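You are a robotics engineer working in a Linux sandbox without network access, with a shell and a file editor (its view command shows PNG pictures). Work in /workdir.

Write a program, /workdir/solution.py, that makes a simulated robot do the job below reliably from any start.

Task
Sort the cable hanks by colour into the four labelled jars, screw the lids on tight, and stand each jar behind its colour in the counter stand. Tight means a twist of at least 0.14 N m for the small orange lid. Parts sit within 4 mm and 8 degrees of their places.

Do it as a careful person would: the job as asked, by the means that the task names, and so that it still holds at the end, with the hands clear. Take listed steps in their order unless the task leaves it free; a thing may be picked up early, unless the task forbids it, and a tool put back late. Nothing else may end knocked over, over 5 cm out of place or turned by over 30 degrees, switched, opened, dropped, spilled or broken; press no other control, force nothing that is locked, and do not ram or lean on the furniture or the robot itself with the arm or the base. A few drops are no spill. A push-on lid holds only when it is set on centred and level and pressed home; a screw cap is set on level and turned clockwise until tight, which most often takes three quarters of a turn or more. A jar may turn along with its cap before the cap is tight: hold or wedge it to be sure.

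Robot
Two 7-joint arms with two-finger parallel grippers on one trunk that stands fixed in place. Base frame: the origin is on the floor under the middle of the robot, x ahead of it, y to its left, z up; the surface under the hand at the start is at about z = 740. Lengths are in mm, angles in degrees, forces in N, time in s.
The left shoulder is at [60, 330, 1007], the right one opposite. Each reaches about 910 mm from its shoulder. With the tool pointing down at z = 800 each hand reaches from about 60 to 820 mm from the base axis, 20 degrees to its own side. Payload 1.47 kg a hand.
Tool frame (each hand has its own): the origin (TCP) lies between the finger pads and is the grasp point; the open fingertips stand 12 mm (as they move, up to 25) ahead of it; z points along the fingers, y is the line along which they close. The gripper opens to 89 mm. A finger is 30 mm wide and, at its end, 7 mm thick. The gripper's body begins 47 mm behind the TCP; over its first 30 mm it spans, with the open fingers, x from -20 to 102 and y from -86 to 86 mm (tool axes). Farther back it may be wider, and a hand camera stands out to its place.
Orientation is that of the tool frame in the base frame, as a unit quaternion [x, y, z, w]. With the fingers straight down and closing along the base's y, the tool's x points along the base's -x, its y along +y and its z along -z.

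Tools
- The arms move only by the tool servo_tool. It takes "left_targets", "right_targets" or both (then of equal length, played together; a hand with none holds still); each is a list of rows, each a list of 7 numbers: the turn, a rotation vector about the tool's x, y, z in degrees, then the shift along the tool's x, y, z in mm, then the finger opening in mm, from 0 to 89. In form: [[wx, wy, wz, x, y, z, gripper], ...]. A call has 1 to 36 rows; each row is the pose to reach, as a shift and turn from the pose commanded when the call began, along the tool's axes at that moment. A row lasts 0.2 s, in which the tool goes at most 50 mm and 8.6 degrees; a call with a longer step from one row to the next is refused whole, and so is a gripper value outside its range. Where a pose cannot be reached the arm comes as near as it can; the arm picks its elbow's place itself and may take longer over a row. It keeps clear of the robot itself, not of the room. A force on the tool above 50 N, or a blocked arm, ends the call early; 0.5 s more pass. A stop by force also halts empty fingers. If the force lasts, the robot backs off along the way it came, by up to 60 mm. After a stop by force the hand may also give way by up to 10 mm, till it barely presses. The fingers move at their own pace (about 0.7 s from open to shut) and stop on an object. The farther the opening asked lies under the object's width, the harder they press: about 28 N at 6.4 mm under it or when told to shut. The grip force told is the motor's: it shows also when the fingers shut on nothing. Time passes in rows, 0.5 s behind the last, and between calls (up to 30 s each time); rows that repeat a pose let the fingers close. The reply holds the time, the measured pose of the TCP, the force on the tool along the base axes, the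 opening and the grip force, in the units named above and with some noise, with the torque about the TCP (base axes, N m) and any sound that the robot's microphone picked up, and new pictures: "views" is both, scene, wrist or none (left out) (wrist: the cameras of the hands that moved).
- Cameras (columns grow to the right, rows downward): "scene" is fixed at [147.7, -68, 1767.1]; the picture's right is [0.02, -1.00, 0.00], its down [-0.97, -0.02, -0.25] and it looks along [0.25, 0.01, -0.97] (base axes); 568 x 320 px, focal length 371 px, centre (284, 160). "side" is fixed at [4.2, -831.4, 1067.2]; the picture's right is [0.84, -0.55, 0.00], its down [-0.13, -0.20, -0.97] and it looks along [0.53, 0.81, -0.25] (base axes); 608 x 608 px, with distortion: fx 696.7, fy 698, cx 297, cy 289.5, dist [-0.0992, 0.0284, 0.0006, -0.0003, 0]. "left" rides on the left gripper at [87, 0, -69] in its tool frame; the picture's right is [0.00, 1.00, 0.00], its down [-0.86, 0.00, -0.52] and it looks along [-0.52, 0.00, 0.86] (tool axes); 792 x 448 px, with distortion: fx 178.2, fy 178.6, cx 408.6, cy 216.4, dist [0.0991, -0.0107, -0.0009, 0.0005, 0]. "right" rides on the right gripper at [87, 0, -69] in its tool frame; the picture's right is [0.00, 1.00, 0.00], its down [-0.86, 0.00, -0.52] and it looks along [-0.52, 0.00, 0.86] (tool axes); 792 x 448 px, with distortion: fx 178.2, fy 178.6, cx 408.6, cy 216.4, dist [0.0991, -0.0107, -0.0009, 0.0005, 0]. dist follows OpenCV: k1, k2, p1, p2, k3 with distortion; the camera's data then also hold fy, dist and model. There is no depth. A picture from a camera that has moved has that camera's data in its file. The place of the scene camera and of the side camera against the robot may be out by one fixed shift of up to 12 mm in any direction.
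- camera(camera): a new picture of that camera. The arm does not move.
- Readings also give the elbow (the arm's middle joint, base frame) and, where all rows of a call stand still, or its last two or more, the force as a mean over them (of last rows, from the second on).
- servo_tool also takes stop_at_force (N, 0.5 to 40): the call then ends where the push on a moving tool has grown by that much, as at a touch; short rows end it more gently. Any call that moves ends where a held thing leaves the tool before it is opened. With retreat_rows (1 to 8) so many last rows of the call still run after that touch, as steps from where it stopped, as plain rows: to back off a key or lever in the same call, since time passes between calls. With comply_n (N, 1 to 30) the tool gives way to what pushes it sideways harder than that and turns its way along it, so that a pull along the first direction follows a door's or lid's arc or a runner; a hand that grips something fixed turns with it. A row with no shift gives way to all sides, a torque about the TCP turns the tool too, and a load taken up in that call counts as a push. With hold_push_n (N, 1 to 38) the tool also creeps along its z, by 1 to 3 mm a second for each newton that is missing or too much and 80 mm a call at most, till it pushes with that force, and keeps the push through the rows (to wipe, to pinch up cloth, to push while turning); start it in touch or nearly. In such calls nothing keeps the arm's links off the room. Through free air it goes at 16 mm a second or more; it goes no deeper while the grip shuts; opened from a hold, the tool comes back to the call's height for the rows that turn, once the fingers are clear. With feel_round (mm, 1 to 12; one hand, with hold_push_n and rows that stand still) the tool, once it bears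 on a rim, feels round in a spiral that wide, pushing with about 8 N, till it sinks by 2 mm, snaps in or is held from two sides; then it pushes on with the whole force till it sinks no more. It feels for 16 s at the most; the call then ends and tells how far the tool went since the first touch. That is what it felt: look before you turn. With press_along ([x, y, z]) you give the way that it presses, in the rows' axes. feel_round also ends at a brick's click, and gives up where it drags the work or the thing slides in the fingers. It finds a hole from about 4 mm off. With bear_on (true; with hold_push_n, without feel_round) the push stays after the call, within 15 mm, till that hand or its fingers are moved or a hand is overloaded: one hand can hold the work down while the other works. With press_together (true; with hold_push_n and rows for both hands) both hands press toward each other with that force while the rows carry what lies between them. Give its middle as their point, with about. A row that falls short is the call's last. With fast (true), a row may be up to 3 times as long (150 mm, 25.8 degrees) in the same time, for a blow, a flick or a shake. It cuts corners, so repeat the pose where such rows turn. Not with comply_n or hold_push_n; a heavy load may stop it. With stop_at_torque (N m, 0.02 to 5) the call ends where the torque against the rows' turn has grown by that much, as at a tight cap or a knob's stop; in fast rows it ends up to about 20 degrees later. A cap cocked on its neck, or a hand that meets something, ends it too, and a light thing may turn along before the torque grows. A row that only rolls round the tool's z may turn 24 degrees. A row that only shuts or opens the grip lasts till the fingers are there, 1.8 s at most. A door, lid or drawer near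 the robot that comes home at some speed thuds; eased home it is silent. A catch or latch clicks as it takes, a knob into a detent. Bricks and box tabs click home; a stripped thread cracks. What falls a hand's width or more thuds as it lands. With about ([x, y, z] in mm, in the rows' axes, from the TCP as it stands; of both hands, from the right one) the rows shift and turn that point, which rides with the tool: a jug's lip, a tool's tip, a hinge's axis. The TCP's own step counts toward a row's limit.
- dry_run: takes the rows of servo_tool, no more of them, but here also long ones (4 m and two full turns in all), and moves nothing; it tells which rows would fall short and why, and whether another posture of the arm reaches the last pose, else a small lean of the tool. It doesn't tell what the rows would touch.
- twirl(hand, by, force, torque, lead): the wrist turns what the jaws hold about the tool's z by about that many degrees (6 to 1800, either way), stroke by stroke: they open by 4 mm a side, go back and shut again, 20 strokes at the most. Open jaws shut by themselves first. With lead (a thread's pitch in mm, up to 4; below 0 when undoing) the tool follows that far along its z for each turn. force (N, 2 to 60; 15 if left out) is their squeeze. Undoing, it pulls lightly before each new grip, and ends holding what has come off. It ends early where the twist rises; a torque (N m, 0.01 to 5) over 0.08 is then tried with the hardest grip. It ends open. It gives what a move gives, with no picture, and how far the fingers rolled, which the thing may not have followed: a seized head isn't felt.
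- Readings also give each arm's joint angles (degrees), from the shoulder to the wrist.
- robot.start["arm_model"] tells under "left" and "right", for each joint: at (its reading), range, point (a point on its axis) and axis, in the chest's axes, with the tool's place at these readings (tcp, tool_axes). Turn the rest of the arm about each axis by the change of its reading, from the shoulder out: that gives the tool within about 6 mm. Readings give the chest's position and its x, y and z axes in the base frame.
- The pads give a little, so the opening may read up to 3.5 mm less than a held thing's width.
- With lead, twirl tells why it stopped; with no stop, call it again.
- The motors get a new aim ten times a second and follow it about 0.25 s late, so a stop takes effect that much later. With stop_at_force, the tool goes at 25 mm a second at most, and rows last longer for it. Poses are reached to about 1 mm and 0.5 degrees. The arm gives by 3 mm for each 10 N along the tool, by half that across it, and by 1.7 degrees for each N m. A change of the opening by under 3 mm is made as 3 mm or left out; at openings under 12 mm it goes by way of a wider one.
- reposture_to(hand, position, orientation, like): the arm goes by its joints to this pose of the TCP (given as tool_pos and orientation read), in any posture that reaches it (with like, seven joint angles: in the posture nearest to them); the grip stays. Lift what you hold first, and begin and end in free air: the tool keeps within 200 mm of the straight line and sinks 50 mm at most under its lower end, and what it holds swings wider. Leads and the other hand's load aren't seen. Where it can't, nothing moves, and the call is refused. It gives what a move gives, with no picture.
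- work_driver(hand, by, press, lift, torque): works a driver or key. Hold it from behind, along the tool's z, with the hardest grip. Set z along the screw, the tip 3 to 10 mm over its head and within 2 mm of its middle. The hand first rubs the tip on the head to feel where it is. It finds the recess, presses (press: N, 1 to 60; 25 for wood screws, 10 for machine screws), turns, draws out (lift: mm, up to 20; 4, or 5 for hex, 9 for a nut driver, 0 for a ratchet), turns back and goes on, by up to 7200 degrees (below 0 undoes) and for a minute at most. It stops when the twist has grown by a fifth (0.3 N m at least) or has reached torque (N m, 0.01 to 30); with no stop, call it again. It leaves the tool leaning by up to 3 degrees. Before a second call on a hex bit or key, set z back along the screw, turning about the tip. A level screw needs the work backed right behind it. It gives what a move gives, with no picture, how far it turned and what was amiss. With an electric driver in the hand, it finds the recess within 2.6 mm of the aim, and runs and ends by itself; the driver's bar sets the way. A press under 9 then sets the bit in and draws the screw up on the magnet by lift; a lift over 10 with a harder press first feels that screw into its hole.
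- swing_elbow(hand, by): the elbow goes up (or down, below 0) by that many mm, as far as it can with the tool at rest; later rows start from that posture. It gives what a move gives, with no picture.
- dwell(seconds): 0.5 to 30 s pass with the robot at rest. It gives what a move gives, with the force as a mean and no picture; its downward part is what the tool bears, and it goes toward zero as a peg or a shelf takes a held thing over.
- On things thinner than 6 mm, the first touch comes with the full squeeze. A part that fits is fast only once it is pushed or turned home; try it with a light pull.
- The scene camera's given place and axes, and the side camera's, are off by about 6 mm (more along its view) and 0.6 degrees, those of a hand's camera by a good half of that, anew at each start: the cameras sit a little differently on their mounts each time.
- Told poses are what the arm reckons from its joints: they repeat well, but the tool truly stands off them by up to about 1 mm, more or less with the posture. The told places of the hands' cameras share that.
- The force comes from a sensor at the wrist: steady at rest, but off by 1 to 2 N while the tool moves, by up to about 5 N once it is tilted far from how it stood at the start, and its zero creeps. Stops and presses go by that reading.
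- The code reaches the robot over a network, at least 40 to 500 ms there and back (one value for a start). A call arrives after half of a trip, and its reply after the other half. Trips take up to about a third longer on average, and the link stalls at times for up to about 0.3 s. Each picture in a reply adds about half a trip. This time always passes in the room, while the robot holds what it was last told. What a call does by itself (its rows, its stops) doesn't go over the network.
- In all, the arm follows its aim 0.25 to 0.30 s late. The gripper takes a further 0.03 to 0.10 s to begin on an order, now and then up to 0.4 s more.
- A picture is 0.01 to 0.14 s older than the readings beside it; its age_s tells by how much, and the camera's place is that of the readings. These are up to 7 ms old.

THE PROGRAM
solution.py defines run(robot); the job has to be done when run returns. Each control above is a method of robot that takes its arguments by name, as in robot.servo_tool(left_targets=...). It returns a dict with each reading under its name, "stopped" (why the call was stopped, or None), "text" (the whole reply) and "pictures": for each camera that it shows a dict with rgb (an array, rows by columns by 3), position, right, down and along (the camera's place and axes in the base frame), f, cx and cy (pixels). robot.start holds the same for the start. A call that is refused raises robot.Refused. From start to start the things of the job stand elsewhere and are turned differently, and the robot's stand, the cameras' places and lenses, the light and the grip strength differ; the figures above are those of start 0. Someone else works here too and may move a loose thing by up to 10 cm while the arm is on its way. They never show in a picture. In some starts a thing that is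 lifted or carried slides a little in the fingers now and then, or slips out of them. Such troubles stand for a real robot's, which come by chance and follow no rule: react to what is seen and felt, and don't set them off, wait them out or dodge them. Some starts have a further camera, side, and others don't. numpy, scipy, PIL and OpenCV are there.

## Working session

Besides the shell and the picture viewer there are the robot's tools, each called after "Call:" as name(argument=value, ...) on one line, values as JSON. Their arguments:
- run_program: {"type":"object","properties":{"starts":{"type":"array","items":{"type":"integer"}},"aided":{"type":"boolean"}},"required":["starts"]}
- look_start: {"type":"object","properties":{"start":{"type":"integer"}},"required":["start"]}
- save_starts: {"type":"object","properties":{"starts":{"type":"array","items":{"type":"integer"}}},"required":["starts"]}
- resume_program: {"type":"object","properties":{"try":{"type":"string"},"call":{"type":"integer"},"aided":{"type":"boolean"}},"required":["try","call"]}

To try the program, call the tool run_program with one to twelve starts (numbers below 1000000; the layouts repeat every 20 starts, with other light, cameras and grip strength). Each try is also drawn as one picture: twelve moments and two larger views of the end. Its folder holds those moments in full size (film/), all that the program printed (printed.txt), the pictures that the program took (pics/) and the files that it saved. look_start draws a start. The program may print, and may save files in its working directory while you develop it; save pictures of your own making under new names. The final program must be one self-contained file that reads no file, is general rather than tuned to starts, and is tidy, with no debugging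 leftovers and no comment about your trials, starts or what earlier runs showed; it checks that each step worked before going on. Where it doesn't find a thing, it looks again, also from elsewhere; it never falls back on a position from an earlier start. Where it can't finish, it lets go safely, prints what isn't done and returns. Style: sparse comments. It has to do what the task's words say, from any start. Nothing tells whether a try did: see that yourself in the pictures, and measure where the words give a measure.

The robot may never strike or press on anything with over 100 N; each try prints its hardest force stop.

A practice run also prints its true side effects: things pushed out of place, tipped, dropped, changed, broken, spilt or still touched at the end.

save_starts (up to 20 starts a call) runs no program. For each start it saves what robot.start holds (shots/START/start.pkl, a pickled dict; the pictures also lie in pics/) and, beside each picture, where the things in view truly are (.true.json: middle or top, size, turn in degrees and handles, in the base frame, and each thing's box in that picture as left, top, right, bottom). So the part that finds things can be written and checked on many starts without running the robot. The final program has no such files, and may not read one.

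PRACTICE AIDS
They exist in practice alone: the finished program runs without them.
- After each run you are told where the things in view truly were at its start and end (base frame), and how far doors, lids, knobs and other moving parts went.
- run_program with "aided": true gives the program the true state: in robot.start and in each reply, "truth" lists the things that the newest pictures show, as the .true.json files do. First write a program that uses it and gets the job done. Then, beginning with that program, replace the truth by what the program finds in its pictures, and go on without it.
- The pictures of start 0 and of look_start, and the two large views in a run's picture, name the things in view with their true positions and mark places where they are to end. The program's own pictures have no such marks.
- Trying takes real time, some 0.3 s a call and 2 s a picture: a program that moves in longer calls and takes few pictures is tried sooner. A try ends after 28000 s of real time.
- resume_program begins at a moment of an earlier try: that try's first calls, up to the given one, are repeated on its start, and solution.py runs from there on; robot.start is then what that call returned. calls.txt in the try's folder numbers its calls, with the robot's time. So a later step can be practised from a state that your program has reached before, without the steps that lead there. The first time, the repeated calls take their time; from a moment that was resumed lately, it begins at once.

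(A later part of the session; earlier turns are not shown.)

```bash
cd /workdir; ls; cat mk.sh; wc -l src/*.py; cat src/p1.py
```

```text
__pycache__
base.py
common.py
ds.py
emu.py
exp1.py
exp2.py
exp3.py
exp4.py
exp5.py
exp6.py
exp7.py
fake.py
k1.py
k10.py
k11.py
k2.py
k3.py
k4.py
k5.py
k6.py
k7.py
k8.py
k9.py
kin.py
lg.sh
mk.sh
mounts.pkl
o1.txt
o2.txt
oracle.pkl
pics
runs
s1.py
s10.py
s11.py
s2.py
s3.py
s4.py
s5.py
s6.py
s7.py
s8.py
s9.py
sheet.py
shots
solution.py
src
src_v1
start0
t1.py
t2.py
t3.py
t4.py
t5.py
tv.py
v
vis.py
#!/bin/bash
cd /workdir
if [ "$1" = final ]; then cat src/p1.py src/p2.py src/p3.py > solution.py; else cat src/p1.py src/p2.py src/p3.py src/dbg.py > solution.py; fi
python3 -m py_compile solution.py && wc -l solution.py
   45 src/aid.py
   76 src/dbg.py
  404 src/p1.py
  409 src/p2.py
   16 src/p2_oldrim.py
  486 src/p3.py
 1436 total
"""Sort cable hanks into their jars, screw the lids on and stand the jars in the counter stand.

A pose is (x, y, z, heading, tilt): the hand's camera side faces the heading, and the fingers
are swung from straight down toward the heading by the tilt.
"""
from contextlib import suppress
from dataclasses import dataclass
from functools import cached_property

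import cv2
import numpy as np
from scipy.ndimage import gaussian_filter1d
from scipy.optimize import least_squares, linear_sum_assignment
from scipy.spatial.transform import Rotation

COLOURS = ('white', 'pink', 'green', 'blue')
TABLE, MAT = 740.0, 748.0
HANKS_PER_JAR, HANK_LEVEL = 2, MAT + 16
JAR_RADIUS, JAR_RIM = 27.5, MAT + 140
LID_RADIUS, LID_HEIGHT = 29.5, 16.0
STAND_HALF, STAND_TOP, STAND_FLOOR = np.array([39.0, 155.0]), MAT + 31, MAT + 8
CAPPED_TOP, PLACED_TOP = MAT + 143, STAND_FLOOR + 143
HOLE_RADIUS, HOLES = 28.5, np.array([(0.0, 114), (0, 38), (0, -38), (0, -114)])
MAT_SPAN, BENCH_SPAN = np.array([(-266, -395), (45, 395)]), np.array([(-305, -520), (70, 520)])
SIDE_LIMIT = 645.0
TRAVEL, REST = JAR_RIM + 100, JAR_RIM + 150
CAMERA = np.array([87.0, 0, -69])
HOME_JOINTS = (0, -42, 0, 138, 0, 83, 0)


class Trouble(Exception):
    """A step did not go as intended."""


class OutOfReach(Trouble):
    """No arm has a clear way there."""


class Refusal(Trouble):
    """The robot turned a call down."""


class FellShort(Trouble):
    """An arm stopped short of its aim in free air."""


def unit(heading):
    angle = np.radians(heading)
    return np.stack([np.cos(angle), np.sin(angle)], -1)


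def bearing(vector):
    return np.degrees(np.arctan2(vector[..., 1], vector[..., 0]))


def wrap(angle, around=0.0):
    return (angle - around + 180) % 360 - 180 + around


def length(vector):
    return np.linalg.norm(vector, axis=-1)


def grid(*axes):
    return np.stack(np.meshgrid(*axes, indexing='ij'), -1).reshape(-1, len(axes)).astype(float)


def turned(offsets, angle):
    return offsets @ np.array([unit(angle), unit(angle + 90)])


def lifted(xy, z):
    xy = np.asarray(xy, float)
    return np.stack(np.broadcast_arrays(xy[..., 0], xy[..., 1], z), -1)


def make_pose(xy, z, heading, tilt=0.0):
    xy = np.asarray(xy, float)
    return np.stack(np.broadcast_arrays(xy[..., 0], xy[..., 1], z, heading, tilt), -1)


def at_height(pose, z):
    return make_pose(pose[..., :2], z, pose[..., 3], pose[..., 4])


def looking_down(xy, heading, tilt):
    """A pose from which the hand's camera looks steeply into a jar, past the fingers."""
    ahead = unit(tilt) @ CAMERA[[0, 2]] + 210 * np.tan(np.radians(np.maximum(tilt - 20, -3)))
    return make_pose(xy - ahead[..., None] * unit(heading), TRAVEL + 15, heading, tilt)


def tool_axes(pose):
    (ch, sh), (ct, st) = np.moveaxis(unit(pose[..., 3]), -1, 0), np.moveaxis(unit(pose[..., 4]), -1, 0)
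    columns = [(ch * ct, sh * ct, st), (sh, -ch, 0 * ch), (ch * st, sh * st, -ct)]
    return np.stack([np.stack(column, -1) for column in columns], -1)


def hand_outline(opening):
    """Points on the outside of the gripper and its camera, in the tool frame."""
    tip, knee_y, knee_z = (np.interp(opening, (25, 59, 89), values)
                           for values in ((25, 20, 12), (63, 76, 86), (-45, -55, -70)))
    pad = opening / 2
    finger = [(pad + 7, tip), (pad + 10, tip - 20), (pad + 13, tip - 40),
              ((pad + 13 + knee_y) / 2, (tip - 40 + knee_z) / 2), (knee_y, knee_z)]
    half = [(x, y, z) for x in (-15, 0, 15) for y, z in finger]
    half += [(x, y, z) for x in (-20, 33) for y, z in ((15, -47), (52, -60), (52, -110), (25, -150))]
    half += [(-55, 17, -82), (-55, 17, -120), (60, 12, -95), (77, 15, -77), (100, 15, -65), (110, 15, -85)]
    return np.vstack([half, np.multiply(half, (1, -1, 1))])


@dataclass(eq=False)
class Hank:
    colour: str
    xy: np.ndarray
    heading: float


@dataclass(eq=False)
class Jar:
    colour: str
    xy: np.ndarray = None
    lid: np.ndarray = None
    hanks: int = 0
    turned: float = 0.0
    tight: bool = False
    placed: bool = False


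@dataclass
class Load:
    """A thing in a hand, and the pose in which it was taken."""
    thing: object
    origin: np.ndarray


class World:
    """What is known of the bench. A lid is given by the middle of its top."""

    def __init__(self):
        self.stand, self.angle = None, 0.0
        self.holes, self.jars = {}, {colour: Jar(colour) for colour in COLOURS}
        self.lids, self.hanks = [], []

    def at(self, offsets):
        return self.stand + turned(np.asarray(offsets, float), self.angle)

    def offset(self, points):
        return turned(points[..., :2] - self.stand, -self.angle)

    def floor(self, xy):
        offset = self.offset(xy)
        return MAT if np.all((offset > MAT_SPAN[0] - 25) & (offset < MAT_SPAN[1] + 25)) else TABLE

    def standing(self):
        return [jar for jar in self.jars.values() if jar.xy is not None]

    def posts(self, but=None):
        """Loose things as upright cylinders (x, y, radius, top), leaving out the thing at `but`."""
        things = [(jar.xy, [(*jar.xy, LID_RADIUS, JAR_RIM if jar.lid is None else jar.lid[2])])
                  for jar in self.standing()]
        things += [(lid[:2], [(*lid[:2], LID_RADIUS, lid[2])]) for lid in self.lids]
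        things += [(hank.xy, [(*hank.xy + s * unit(hank.heading), 14, HANK_LEVEL + 4) for s in range(-44, 45, 22)])
                   for hank in self.hanks]
        kept = [post for xy, posts in things if but is None or length(xy - but[:2]) > 10 for post in posts]
        return np.array(kept).reshape(-1, 4)

    def clearance(self, points, posts):
        """Distance from points to the posts, the stand, the board behind it and the room's sides."""
        offset, z = self.offset(points), points[..., 2]
        beside = np.abs(offset) - STAND_HALF
        stand = length(np.maximum(np.concatenate([beside, z[..., None] - STAND_TOP], -1), 0))
        board = np.maximum(75 + 0.3 * (z - MAT) - offset[..., 0], np.abs(offset[..., 1]) - 300)
        gap = np.minimum.reduce([stand, board, SIDE_LIMIT - np.abs(offset[..., 1])])
        for x, y, radius, top in posts:
            out = np.hypot(points[..., 0] - x, points[..., 1] - y) - radius
            gap = np.minimum(gap, np.hypot(np.maximum(out, 0), np.maximum(z - top, 0)))
        return gap


class Rig:
    """The robot, with its latest readings."""

    def __init__(self, robot):
        self.robot, self.state, self.world = robot, robot.start, World()
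        self.arms = [Arm(self, 'left'), Arm(self, 'right')]
        self.arms[0].other, self.arms[1].other = self.arms[::-1]

    def call(self, name, **arguments):
        try:
            self.state = getattr(self.robot, name)(**arguments)
        except self.robot.Refused as refusal:
            raise Refusal(f'{name} refused: {refusal}')
        return self.state['stopped']


class Arm:
    LINK_RADII, HAND_RADII = np.array([70, 70, 70, 70, 70, 65, 60, 52, 42]), np.array([115, 145, 85])
    LINK_MARGINS = np.array([45, 45, 45, 45, 45, 45, 40, 35, 25, 0, 0, 0])

    def __init__(self, rig, name):
        self.rig, self.name, self.other = rig, name, None
        self.side = 1 if name == 'left' else -1
        self.opening, self.load, self.shunned = 89.0, None, np.zeros((0, 5))
        model, chest = rig.state['arm_model'][name], np.array(rig.state['chest position'])
        self.zero, self.limits = np.array(model['at']), np.array(model['range'])
        self.limits[[1, 2, 3, 5]] = (-85, 110), (-125, 125), (25, 178), (-70, 150)
        self.points, self.tcp = np.array(model['point']) + chest, np.array(model['tcp']) + chest
        self.axes = np.array(model['axis']) / length(np.array(model['axis']))[:, None]
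        self.frame = np.array(model['tool_axes']).T
        self.shoulder = self.points[0, :2]

    def read(self, key):
        return np.array(self.rig.state[f'{self.name}_{key}'], float)

    @property
    def rotation(self):
        return Rotation.from_quat(self.read('orientation')).as_matrix()

    @property
    def pose(self):
        position, axes = self.read('tool_pos'), self.rotation
        heading = wrap(bearing(axes[:, 1]) + 90, self.radial(position))
        return np.array([*position, heading, np.degrees(np.arctan2(axes[:2, 2] @ unit(heading), -axes[2, 2]))])

    def radial(self, place):
        return bearing(place[..., :2] - self.shoulder)

    def chain(self, joints):
        """Tool position and axes, and each joint's point and axis, for rows of joint angles."""
        turn, shift = np.tile(np.eye(3), (len(joints), 1, 1)), np.zeros((len(joints), 3))
        points, axes = [], []
        for point, axis, angle in zip(self.points, self.axes, (joints - self.zero).T):
            points.append(turn @ point + shift)
            axes.append(turn @ axis)
            turn = turn @ Rotation.from_rotvec(np.outer(angle, axis), degrees=True).as_matrix()
            shift = points[-1] - turn @ point
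        return turn @ self.tcp + shift, turn @ self.frame, np.stack(points, 1), np.stack(axes, 1)

    def follow(self, joints, poses, rounds=3):
        """The joint angles that the servo reaches next, its miss, and points along the links."""
        wanted = tool_axes(poses)
        for _ in range(rounds):
            tcp, frame, points, axes = self.chain(joints)
            spin = Rotation.from_matrix(wanted @ frame.transpose(0, 2, 1)).as_rotvec()
            error = np.hstack([poses[:, :3] - tcp, 200 * spin])
            jacobian = np.concatenate([np.cross(axes, tcp[:, None] - points), 200 * axes], 2)
            normal = jacobian.transpose(0, 2, 1) @ jacobian + 25 * np.eye(6)
            step = (jacobian @ np.linalg.solve(normal, error[..., None]))[..., 0]
            joints = joints + np.degrees(step / np.maximum(1, np.abs(step).max(1, keepdims=True) / 0.4))
        return joints, length(error), self.links(points)

    @staticmethod
    def links(points):
        shoulder, upper, elbow, wrist, flange = (points[:, i] for i in (1, 2, 3, 5, 6))
        return np.stack([*np.linspace(shoulder, upper, 4), *np.linspace(elbow, wrist, 4), flange], 1)

    def spheres(self, with_hand=True):
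        tcp, frame, points, _ = self.chain(self.read('joint angles')[None])
        hand = tcp + np.array([(0, 0, -10), (0, 0, -75), (90, 0, -80)]) @ frame[0].T
        return np.vstack([self.links(points)[0], hand[:3 * with_hand]])

    def rate(self, paths, opening, but=None, others=None):
        """Scores paths by their room to obstacles and joint limits (-inf: unfit); gives the links at their ends."""
        world, outline, count = self.rig.world, hand_outline(opening), len(paths)
        posts = world.posts(but)
        bases = [(*arm.shoulder, 65, arm.points[0, 2] + 60) for arm in (self, self.other)]
        others = self.other.spheres() if others is None else others
        others = np.broadcast_to(others, (count, *others.shape[-2:]))
        radii = np.r_[self.LINK_RADII, np.zeros(len(outline))]
        margins = np.r_[self.LINK_MARGINS[:9], np.zeros(len(outline))]
        sizes = np.r_[self.LINK_RADII, self.HAND_RADII] + 2 * np.sqrt(np.outer(margins, self.LINK_MARGINS))
        sizes = sizes[:, :others.shape[1]]
        joints, links = np.tile(self.read('joint angles'), (count, 1)), np.zeros((count, 9, 3))
        apart = paths[:, 2:, None] - self.shunned
        apart[..., 3] = wrap(apart[..., 3])
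        live = np.flatnonzero(np.all(length(apart * (1, 1, 1, 3, 3)) > 40, (1, 2)))
        paths = np.concatenate([np.tile(self.pose, (count, 1, 1)), paths], 1)
        room, slack, effort = np.full(count, 25.0), np.full(count, 35.0), np.zeros(count)
        for leg in range(1, paths.shape[1]):
            first, change = paths[:, leg - 1], paths[:, leg] - paths[:, leg - 1]
            span = np.maximum(length(change[:, :3]) / 50, length(change[:, 3:]) / 12)
            effort += span
            for part in np.linspace(0, 1, int(span.max()) + 2)[1:]:
                if not len(live):
                    break
                poses = first[live] + part * change[live]
                joints[live], miss, links[live] = self.follow(joints[live], poses)
                hand = poses[:, None, :3] + outline @ tool_axes(poses).transpose(0, 2, 1)
                body = np.concatenate([links[live], hand], 1)
                gap = world.clearance(body, posts)
                gap = np.minimum(gap, (length(body[:, :, None] - others[live, None]) - sizes).min(2))
                gap[:, 6:] = np.minimum(gap[:, 6:], world.clearance(body[:, 6:], bases))
                gap = np.minimum(gap - radii, 10 * (body[..., 2] - radii - TABLE + 1))
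                inside = np.minimum(joints[live] - self.limits[:, 0], self.limits[:, 1] - joints[live]).min(1)
                room[live] = np.minimum(room[live], gap.min(1))
                slack[live] = np.minimum(slack[live], np.where(miss < 3, inside, 0))
                live = live[(room[live] > 2) & (slack[live] > 5)]
        scores = np.full(count, -np.inf)
        scores[live] = np.log(room[live] / 25 * slack[live] / 35) - effort[live] / 60 - (joints[live, 2] / 90) ** 2
        return scores, links

    def routes(self, goals, height=TRAVEL):
        """Paths that rise, swing round the shoulder and go down to each list of goals."""
        goals = np.array(goals, float)
        goals[..., 3] += (wrap(goals[:, 0, 3], self.radial(goals[:, 0])) - goals[:, 0, 3])[:, None]
        start = self.pose
        up = np.tile(at_height(start, max(start[2], height)), (len(goals), 1))
        over = at_height(goals[:, 0], np.maximum(goals[:, 0, 2], height))
        middle = (up + over) / 2
        reach = (length(up[:, :2] - self.shoulder) + length(over[:, :2] - self.shoulder)) / 2
        middle[:, :2] = self.shoulder + reach[:, None] * unit((self.radial(up) + self.radial(over)) / 2)
        return np.concatenate([np.stack([up, middle, over], 1), goals], 1)

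    def plan(self, goals, opening, but=None, height=TRAVEL, cost=0.0, others=None):
        """The best of several lists of goals, as (score, index, path)."""
        paths = self.routes(goals, height)
        scores = self.rate(paths, opening, but, others)[0] - cost
        best = int(np.argmax(scores))
        return scores[best], best, paths[best]

    def servo(self, rows, **options):
        return self.rig.call('servo_tool', **{f'{self.name}_targets': np.asarray(rows, float).tolist()}, **options)

    def rows(self, poses):
        axes = self.rotation
        turns = Rotation.from_matrix(axes.T @ tool_axes(poses)).as_rotvec(degrees=True)
        shifts = (poses[:, :3] - self.read('tool_pos')) @ axes
        return np.c_[turns, shifts, np.full(len(poses), self.opening)]

    def go(self, *path, opening=None, step=45.0, touch=None):
        """Moves through poses. With `touch` it ends where it meets that force, and tells whether it did."""
        if opening is not None:
            self.opening = opening
        poses = [self.pose]
        for goal in path:
            change = goal - poses[-1]
            rows = max(length(change[:3]) / step, length(change[3:]) / 7.5)
            if rows > 0.1 or goal is path[-1]:
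                poses += list(np.linspace(poses[-1], goal, int(rows) + 2)[1:])
        for first in range(1, len(poses), 36):
            part = np.array(poses[first:first + 36])
            stopped = self.servo(self.rows(part), **({'stop_at_force': touch} if touch else {}))
            self.check_load()
            if stopped and touch:
                return True
            miss = self.pose - part[-1]
            if stopped or length(miss[:3]) > 8 or max(abs(wrap(miss[3])), abs(miss[4])) > 4:
                self.shunned = np.vstack([self.shunned, path[-1]])
                raise Trouble(stopped) if stopped else FellShort(f'the {self.name} arm fell short')
        return False

    def check_load(self):
        if self.load and self.read('gripper_width') < 8:
            self.load = None
            raise Trouble(f'something slipped out of the {self.name} hand')

    def settle(self, pose, **options):
        """Goes to a pose in free air, and corrects what a contact before it has left."""
        self.go(pose, **options)
        if length(self.pose[:3] - pose[:3]) > 0.8:
            self.go(pose)

    def fingers(self, opening):
        self.opening = opening
        self.servo([[0, 0, 0, 0, 0, 0, opening]])
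        return float(self.read('gripper_width'))

    def feel(self, **options):
        """Force and torque at rest."""
        self.servo([[0, 0, 0, 0, 0, 0, self.opening]] * 3, **options)
        return np.array([self.read('force'), self.read('ft_torque')])

    def rest_pose(self):
        return make_pose((330, self.rig.world.stand[1] + self.side * 490), REST, 0.0)

    def rest_joints(self):
        return self.follow(np.array([HOME_JOINTS], float), self.rest_pose()[None], 25)[0][0]

    def unwind(self):
        """Goes to the rest pose by the joints, into the plain elbow-up posture."""
        goal = self.rest_pose()
        stopped = self.rig.call('reposture_to', hand=self.name, position=goal[:3].tolist(),
                                orientation=Rotation.from_matrix(tool_axes(goal)).as_quat().tolist(),
                                like=self.rest_joints().tolist())
        self.check_load()
        if stopped:
            raise Trouble(stopped)

    def resting(self):
        return length(self.pose - self.rest_pose()) < 15

    def rest(self):
        if self.resting():
            return
        if self.pose[2] < REST - 5:
            with suppress(FellShort):
                self.go(at_height(self.pose, REST))
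        try:
            self.unwind()
        except Refusal:
            score, _, path = self.plan([[self.rest_pose()]], 70, self.pose, REST, others=self.other.spheres(False))
            with suppress(FellShort):
                self.go(*(path if np.isfinite(score) else path[:2]))
            self.unwind()
```

```bash
cd /workdir; cat src/p2.py
```

```text
RING = lifted(unit(np.arange(0.0, 360, 5)), 0)
CABLE_CHROMA = np.array([(-0.01, -0.02), (0.16, 0.04), (-0.24, -0.09), (-0.06, 0.12)])


class View:
    """A picture with its camera, and the maps that the searches use. The mat's grey is scaled to 60."""

    def __init__(self, picture, mount=np.zeros(6), grey=60.0):
        self.picture = picture
        self.remount(mount)
        self.rgb = (picture['rgb'] * (60 / grey)).astype(np.float32)
        red, green, blue = cv2.split(self.rgb)
        self.red, self.seen = red, np.ones_like(red)
        self.glow = red - 1.1 * np.maximum(green, blue) - np.maximum(blue - green, 0)
        self.orange = np.clip(10 * self.glow / (red + 30) - 1, 0, 1)

    @cached_property
    def chroma(self):
        red, green, blue = cv2.split(np.log(cv2.GaussianBlur(self.rgb, (0, 0), 0.7) + 1))
        return np.dstack([red - green, blue - green])

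    @cached_property
    def tints(self):
        """For each pixel, which of the four colours it shows."""
        light, vivid = self.rgb.max(2), length(self.chroma) > 0.09
        hues = [vivid & (light > 45) & (np.abs(wrap(bearing(self.chroma) - hue)) < 33) for hue in (25, 197, 113)]
        return np.dstack([~vivid & (light > 100), *hues]).astype(np.float32)

    @cached_property
    def cable(self):
        return self.tints.max(2) * (self.rgb.max(2) > 85)

    def remount(self, mount):
        """Corrects the camera's told place by a shift and a turn along its own axes."""
        axes = np.array([self.picture[key] for key in ('right', 'down', 'along')], float)
        self.position = self.picture['position'] + mount[:3] @ axes
        self.axes = Rotation.from_rotvec(mount[3:], degrees=True).as_matrix() @ axes

    def project(self, points):
        lens = self.picture
        x, y, z = np.moveaxis((points - self.position) @ self.axes.T, -1, 0)
        x, y = x / np.maximum(z, 1), y / np.maximum(z, 1)
        k1, k2, p1, p2, k3 = lens.get('dist', np.zeros(5))
        r = np.minimum(x * x + y * y, 6)
        radial = 1 + r * (k1 + r * (k2 + r * k3))
        x, y = x * radial + p2 * r + 2 * x * (p1 * y + p2 * x), y * radial + p1 * r + 2 * y * (p1 * y + p2 * x)
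        pixels = np.stack([lens['cx'] + lens['f'] * x, lens['cy'] + lens.get('fy', lens['f']) * y], -1)
        return np.where(z[..., None] > 1, np.clip(pixels, -5000, 5000), -5000)

    def sample(self, image, points, outside=0.0):
        pixels = self.project(points).astype(np.float32).reshape(-1, points.shape[-2], 2)
        values = cv2.remap(image, pixels, None, cv2.INTER_LINEAR, borderValue=outside)
        return values.reshape(points.shape[:-1] + image.shape[2:])

    def hide(self, points):
        """Marks what lies behind a convex thing as unseen."""
        points = points[(points - self.position) @ self.axes[2] > 10]
        if len(points):
            cv2.fillConvexPoly(self.seen, cv2.convexHull(self.project(points).astype(np.int32)), 0)

    def pixel_size(self, point):
        return length(point - self.position) / self.picture['f']


def field(low, high, step):
    return np.stack(np.meshgrid(*map(np.arange, low, high, (step, step)), indexing='ij'), -1).astype(float)


def square(centre, reach, step):
    return field(centre[:2] - reach, centre[:2] + reach + step / 2, step)


def fuse(views, name, points):
    """One of the views' maps at the points, with more weight on the nearer views."""
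    weights = [view.sample(view.seen, points) * (300 / length(points - view.position)) ** 3 for view in views]
    total = sum(weight.T * view.sample(getattr(view, name), points).T for view, weight in zip(views, weights))
    return (total / np.maximum(sum(weights), 0.2).T).T


def match(image, inside, outside):
    return cv2.filter2D(image, -1, inside / inside.sum() - outside / outside.sum(), borderType=cv2.BORDER_CONSTANT)


def peaks(score, cells, least, spacing):
    """Indices of the score's peaks, best first."""
    score, found = score.copy(), []
    while score.max() > least:
        found.append(np.unravel_index(score.argmax(), score.shape))
        score[length(cells - cells[found[-1]]) < spacing] = least
    return found


def fit_circle(view, image, centre, radius, depth=0.0, spread=(0.01, 0.01), reach=9.0):
    """Fits the outline of a short cylinder, bright in the image, whose top lies near the centre.

    Its height and tilt may differ by the spread. Gives its top, its axis and the share of the outline that fits.
    """
    centre, frame, total = np.array(centre, float), np.eye(3), np.zeros(6)
    stiffness = 1 / np.array([50, 50, spread[0], spread[1], spread[1], 0.15]) ** 2
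    pixel = view.pixel_size(centre)
    for reach in (reach, 4, 2.5):
        axis, normals = frame[2], RING @ frame
        edge = radius * normals - depth * np.outer(normals @ (view.position - centre) > radius, axis)
        steps = np.arange(-reach - 2 * pixel, reach + 2 * pixel, pixel / 6)
        profiles = view.sample(image, centre + edge[:, None] + steps[:, None] * normals[:, None], np.nan)
        fall = np.nan_to_num(-6 * gaussian_filter1d(profiles, 3, order=1))[:, 12:-12]
        offsets, sharp = steps[12 + fall.argmax(1)], fall.max(1) > 8
        rays = centre + edge - view.position
        across = normals - np.outer((normals * rays).sum(1) / (rays @ axis), axis)
        rows = np.c_[across, np.radians(np.cross(edge, across))[:, :2], np.ones(len(edge))]
        noise, change = 0.4 * pixel * length(across), np.zeros(6)
        for slack in (8, 4, 2, 1.4, 1, 1):
            weights = sharp / (1 + ((offsets - rows @ change) / noise / slack) ** 2) ** 2 / noise ** 2 / 8
            change = np.linalg.solve(rows.T * weights @ rows + np.diag(stiffness),
                                     rows.T * weights @ offsets - stiffness * total)
        total[:5] += change[:5]
        centre += change[:3]
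        frame = Rotation.from_rotvec([*change[3:5], 0], degrees=True).apply(frame)
    return centre, frame[2], np.mean(sharp & (np.abs(offsets - rows @ change) < 1.5 * noise))


def fit_lid(view, top, **options):
    return fit_circle(view, view.glow, top, LID_RADIUS, LID_HEIGHT, **options)


def fit_hole(view, top, **options):
    return fit_circle(view, -view.red, top, HOLE_RADIUS, **options)


def find_stand(views):
    """The stand's rough middle and angle, and how well it matches."""
    cells = field((250, -500), (950, 500), 4)
    orange, options = fuse(views, 'orange', lifted(cells, STAND_TOP)), []
    for angle in np.arange(-30.0, 31, 3):
        local = turned(square(np.zeros(2), 180, 4), -angle)
        beside, hole = (np.abs(local) - STAND_HALF).max(-1), length(local[..., None, :] - HOLES).min(-1)
        score = match(orange, (beside < 0) & (hole > HOLE_RADIUS), (hole < 18) | (np.abs(beside - 15) < 9))
        options.append((cells[np.unravel_index(score.argmax(), score.shape)], angle, score.max()))
    return max(options, key=lambda option: option[2])


def find_lids(views, cells, height):
    """Tops of the lids at about this height."""
    orange, distance = fuse(views, 'orange', lifted(cells, height)), length(square(np.zeros(2), 44, 2))
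    disc, halo = distance < 25, np.abs(distance - 39) < 5
    score = match(orange, disc, halo) * (cv2.filter2D(orange, -1, disc / disc.sum()) > 0.75)
    lids = []
    for index in peaks(score, cells, 0.2, 45):
        fits = [fit_lid(view, lifted(cells[index], height), spread=(6, 3)) for view in views]
        tops = [top for top, _, share in fits if share > 0.45 and abs(top[2] - height) < 16]
        if len(tops) > 1:
            lids.append(np.median(tops, 0))
    return lids


def rim_score(view, cells):
    """How clearly a jar's rim and thread show as rings over each cell, and how much of them is seen."""
    light, size = np.log(cv2.GaussianBlur(view.rgb.mean(2), (0, 0), 0.6) + 10), cells.shape[:2]
    light[view.seen < 1] = np.nan
    score, count, local = np.zeros(size), np.zeros(size), square(np.zeros(2), 32, 1)
    for radius, height in ((24.9, JAR_RIM - 1), (26.3, JAR_RIM - 7.5)):
        flat = view.sample(light, lifted(cells, height), np.nan)
        slopes = np.dstack(np.gradient(cv2.GaussianBlur(flat, (5, 5), 0.7)))
        edges = np.nan_to_num(unit(2 * bearing(slopes)) / (1 + 0.015 ** 2 / (length(slopes)[..., None] ** 2 + 1e-9)))
        band = np.exp(-((length(local) - radius) / 2) ** 2)
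        for edge, across in zip(cv2.split(edges), cv2.split(unit(2 * bearing(local)))):
            score += cv2.filter2D(edge, -1, across * band / band.sum(), borderType=cv2.BORDER_CONSTANT) / 4
        flat = np.pad(flat, 30, constant_values=np.nan)
        for way in unit(np.arange(0, 360, 7.5)):
            shifts = np.round(30 + np.outer(radius + np.array([-2.2, 0, 2.2]), way)).astype(int)
            inner, ring, outer = (flat[i:i + size[0], j:j + size[1]] for i, j in shifts)
            ridge = np.clip(np.minimum(ring - outer, ring - inner + 0.03) / 0.08, -0.3, 1)
            score += np.nan_to_num(ridge) / 192
            count += np.isfinite(ridge) / 96
    return cv2.GaussianBlur(score, (0, 0), 0.7), count


def find_rims(views, cells, least):
    """Middles of the open jars, best first. The cells are a millimetre apart."""
    total, weights = np.zeros(cells.shape[:2]), np.zeros(cells.shape[:2])
    for view in views:
        slope = length(cells - view.position[:2]) / (view.position[2] - JAR_RIM)
        near = np.ix_((slope < 1.3).any(1), (slope < 1.3).any(0))
        if min(near[0].size, near[1].size) > 5:
            score, count = rim_score(view, cells[near])
            weight = np.exp(-slope[near] ** 2) * count ** 2
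            total[near] += weight * score
            weights[near] += weight
    score, rims = total / np.maximum(weights, 0.5), []
    for index in peaks(score, cells, least, 50):
        weight = np.maximum(score - 0.7 * score[index], 0) * (length(cells - cells[index]) < 4)
        rims.append(np.tensordot(weight, cells, 2) / weight.sum())
    return rims


def band_votes(view, xy, others):
    """How much of each colour the near side of a jar's label shows."""
    toward = view.position[:2] - xy
    around = xy + JAR_RADIUS * unit(bearing(toward) + np.arange(-60, 61, 4))
    points = lifted(around, MAT + np.arange(38.0, 62, 2)[:, None])
    rays = view.position - points
    clear = view.sample(view.seen, points)
    for other in others:
        part = np.clip(((other - points[..., :2]) * rays[..., :2]).sum(-1) / length(rays[..., :2]) ** 2,
                       0, (CAPPED_TOP - points[..., 2]) / rays[..., 2])
        clear *= length(points[..., :2] + part[..., None] * rays[..., :2] - other) > LID_RADIUS
    facing = np.clip((length(toward) - 45) / 60, 0, 1) * (250 / length(rays[0, 0])) ** 2
    return facing * (view.sample(view.tints, points) * clear[..., None]).mean((0, 1))


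def assign(votes):
    """Gives each row of votes a colour of its own."""
    votes = np.reshape(votes, (-1, len(COLOURS)))
    rows, columns = linear_sum_assignment(votes / (votes.sum(1, keepdims=True) + 0.05), maximize=True)
    return {COLOURS[column]: row for row, column in zip(rows, columns)}


def find_hanks(views, cells):
    """Hanks that lie on the cells, which are 2 mm apart."""
    cable, angles, scores = fuse(views, 'cable', lifted(cells, HANK_LEVEL)), np.arange(0.0, 180, 10), []
    for angle in angles:
        along, across = np.moveaxis(np.abs(turned(square(np.zeros(2), 58, 2), -angle)), -1, 0)
        scores.append(match(cable, (along < 52) & (across < 9), (along < 48) & (np.abs(across - 23) < 5)))
    hanks = []
    for index in peaks(np.max(scores, 0), cells, 0.33, 12):
        hank = fit_hank(views, cells[index], angles[np.argmax([score[index] for score in scores])])
        if hank and not any(np.all(np.abs(turned(hank.xy - other.xy, -other.heading)) < (45, 12)) for other in hanks):
            hanks.append(hank)
    return hanks


def fit_hank(views, xy, heading):
    """The hank whose orange tie is near this place, if there is one."""
    local, spots, weights = field((-28, -16), (29, 17), 1), [], []
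    points = lifted(xy + turned(local, heading), HANK_LEVEL + 2)
    for view in views:
        tie = cv2.GaussianBlur(view.sample(np.maximum(view.glow, 0), points), (0, 0), 1.5)
        peak = np.unravel_index(tie.argmax(), tie.shape)
        weight = np.maximum(tie - tie[peak] / 2, 0) * (length(local - local[peak]) < 14)
        pixel = view.pixel_size(points[peak])
        if tie[peak] > 12 and (weight > 0).sum() < 260 and pixel < 3 and view.sample(view.seen, points)[peak] > 0.9:
            spots.append(np.tensordot(weight, points, 2)[:2] / weight.sum())
            weights.append((tie[peak] / pixel) ** 3)
    if not spots:
        return None
    xy, local = np.average(spots, 0, weights), field((-56, -16), (57, 17), 1)
    points = lifted(xy + turned(local, heading), HANK_LEVEL)
    along, across = np.moveaxis(local, -1, 0)
    cable = fuse(views, 'cable', points)
    if min(cable[:50].mean(), cable[-50:].mean()) < 0.1:
        return None
    heading += np.degrees((cable * along * across).sum() / (cable * along ** 2).sum())
    chroma = np.vstack([view.sample(view.chroma, points)[
        (view.sample(view.cable * view.seen * (view.picture['rgb'].max(2) < 248), points) > 0.8) & (np.abs(along) > 10)]
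        for view in views if view.pixel_size(points[0, 0]) < 3.2])
    if len(chroma) > 30:
        return Hank(COLOURS[np.argmin(length(CABLE_CHROMA - np.median(chroma, 0)))], xy, heading)
    return None


class Eyes:
    """Keeps the world up to date from the hands' cameras."""

    def __init__(self, rig):
        self.rig, self.world = rig, rig.world
        self.mounts = {arm: np.zeros(6) for arm in rig.arms}
        self.greys = dict.fromkeys(rig.arms, 60.0)

    def shoot(self, arm):
        """A picture, with the points of the hand that block it."""
        outline = hand_outline(max(arm.read('gripper_width'), 40))
        outline = np.vstack([outline[(outline[:, 0] < 20) & (outline[:, 2] > -75)] + (4, 0, 2),
                             grid((33,), (-60, 60), (-55,)), grid((32,), (-32, 32), (25,))[:2 * bool(arm.load)]])
        picture = self.rig.robot.camera(camera=arm.name)['pictures'][arm.name]
        return arm, picture, arm.read('tool_pos') + outline @ arm.rotation.T

    def develop(self, arm, picture, hand):
        view = View(picture, self.mounts[arm], self.greys[arm])
        view.hide(hand)
        return view

    def look(self, arm):
        return self.develop(*self.shoot(arm))

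    def orient(self, pictures):
        self.world.stand, self.world.angle, score = find_stand([View(picture) for picture in pictures])
        return score > 0.35

    def calibrate(self, shots):
        """Finds each camera's colour cast and true mount, from the mat, the holes and the lids."""
        world = self.world
        views = [self.develop(*shot) for shot in shots]
        world.stand, world.angle, _ = find_stand(views)
        mat = lifted(world.at(grid(np.arange(-240, -50, 8), np.arange(-260, 261, 8))), MAT)
        owners = [self.rig.arms.index(shot[0]) for shot in shots]
        for index, arm in enumerate(self.rig.arms):
            greys = [view.sample(view.rgb, mat)[view.sample(view.seen, mat) > 0.9]
                     for view, owner in zip(views, owners) if owner == index]
            self.greys[arm] = self.greys[arm] / 60 * np.median(np.vstack(greys), 0)
        lids = np.reshape(self.loose_lids(views), (-1, 3))[:, :2]
        state = np.r_[np.zeros(16), world.stand, world.angle, lids.ravel()]
        spread = np.r_[(4, 4, 6, 0.35, 0.35, 0.35) * 2, np.ones(4)]

        def marks(x):
            return np.vstack([lifted(x[16:18] + turned(HOLES, x[18]), STAND_TOP),
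                              lifted(x[19:].reshape(-1, 2), MAT + LID_HEIGHT)])

        def errors(x, sights):
            misses = [x[:16] / spread, (x[16:] - state[16:]) / 50]
            for view, owner, good, pixels in sights:
                view.remount(x[6 * owner:6 * owner + 6])
                points = marks(x) + lifted(x[12 + 2 * owner:14 + 2 * owner], 0)
                misses.append((view.project(points) - pixels)[good].ravel() / 0.3)
            return np.concatenate(misses)

        for reach in (13, 6):
            sights = []
            for view, owner in zip(views, owners):
                view.remount(state[6 * owner:6 * owner + 6])
                tops, _, shares = zip(*[(fit_hole if index < len(HOLES) else fit_lid)(view, mark, reach=reach)
                                        for index, mark in enumerate(marks(state))])
                sights.append((view, owner, np.array(shares) > 0.7, view.project(np.array(tops))))
            state = least_squares(errors, state, loss='soft_l1', f_scale=2, args=(sights,)).x
        self.mounts = dict(zip(self.rig.arms, state[:12].reshape(2, 6)))
        world.stand, world.angle = state[16:18], state[18]

    def bench(self, step):
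        corners = self.world.at(grid(*BENCH_SPAN.T))
        return field(corners.min(0), corners.max(0), step)

    def loose_lids(self, views):
        return [lid for lid in find_lids(views, self.bench(2), MAT + LID_HEIGHT)
                if np.any(np.abs(self.world.offset(lid)) > STAND_HALF)]

    def read_stand(self, views):
        """Finds the hole behind each colour's label."""
        world, votes = self.world, []
        for hole in HOLES:
            face = world.at(hole + grid((-STAND_HALF[0],), np.arange(-24, 25, 2)))
            face = lifted(face, STAND_TOP - np.arange(3.0, 24, 2)[:, None])
            votes.append(fuse([v for v in views if world.offset(v.position)[0] < -140], 'tints', face).mean((0, 1)))
        names = assign(votes)
        if sum(np.argmax(votes, 0)[COLOURS.index(colour)] == row and votes[row][COLOURS.index(colour)] > 0.04
               for colour, row in names.items()) >= len(COLOURS) - 1:
            world.holes = {colour: HOLES[row] for colour, row in names.items()}

    def take_stock(self, shots):
        """Finds all things anew."""
        world = self.world
        if not world.holes:
            self.calibrate(shots)
        views = [self.develop(*shot) for shot in shots]
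        if not world.holes:
            self.read_stand(views)
        shifts = [top[:2] - hole for hole in world.at(HOLES) for view in views
                  for top, _, share in [fit_hole(view, lifted(hole, STAND_TOP))] if share > 0.75]
        if len(shifts) > 2:
            world.stand = world.stand + np.median(shifts, 0)
        spots = [(lid[:2], lid) for lid in find_lids(views, self.bench(2), CAPPED_TOP + 5)]
        spots += [(rim, None) for rim in find_rims(views, self.bench(1), 0.2)
                  if all(length(rim - xy) > 50 for xy, _ in spots)]
        spots = spots[:len(COLOURS)]
        votes = [sum(band_votes(view, xy, [other for other, _ in spots if other is not xy]) for view in views)
                 + [jar.xy is not None and length(jar.xy - xy) < 12 for jar in world.jars.values()]
                 for xy, _ in spots]
        names = assign(votes)
        for colour, jar in world.jars.items():
            jar.xy, jar.lid = spots[names[colour]] if colour in names else (None, None)
            jar.placed = (jar.lid is not None and colour in world.holes and abs(jar.lid[2] - PLACED_TOP) < 6
                          and length(world.offset(jar.lid) - world.holes[colour]) < 6)
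        for view in views:
            self.hide_jars(view)
        world.lids = self.loose_lids(views)
        world.hanks = find_hanks(views, self.bench(2))

    def hide_jars(self, view):
        for jar in self.world.standing():
            view.hide(np.vstack([lifted(jar.xy, z) + LID_RADIUS * RING for z in (MAT, CAPPED_TOP)]))

    def see_hank(self, arm, hank):
        """Checks that a hank still lies where it did, and refines its place."""
        view = self.look(arm)
        self.hide_jars(view)
        for found in find_hanks([view], square(hank.xy, 80, 2)):
            turn = wrap(2 * (found.heading - hank.heading)) / 2
            if found.colour == hank.colour and length(found.xy - hank.xy) < 16 and abs(turn) < 10:
                hank.xy, hank.heading = found.xy, hank.heading + turn
                return
        raise Trouble(f'the {hank.colour} hank has moved')

    def see_lid(self, arm, top):
        """The top and the axis of the lid that is expected here."""
        top, axis, share = fit_lid(self.look(arm), top, spread=(5, 5), reach=12)
        if share < 0.4:
            raise Trouble('the lid is not where it was')
        return top, axis

    def see_jar(self, arm, jar):
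        """Checks that a jar still stands where it did, and refines its place."""
        view = self.look(arm)
        if jar.lid is None:
            found = find_rims([view], square(jar.xy, 50, 1), 0.25)
        else:
            found = [top[:2] for top, _, share in [fit_lid(view, lifted(jar.xy, jar.lid[2]))] if share > 0.4]
        if not found or length(found[0] - jar.xy) > 12:
            raise Trouble(f'the {jar.colour} jar has moved')
        jar.xy = found[0]
```

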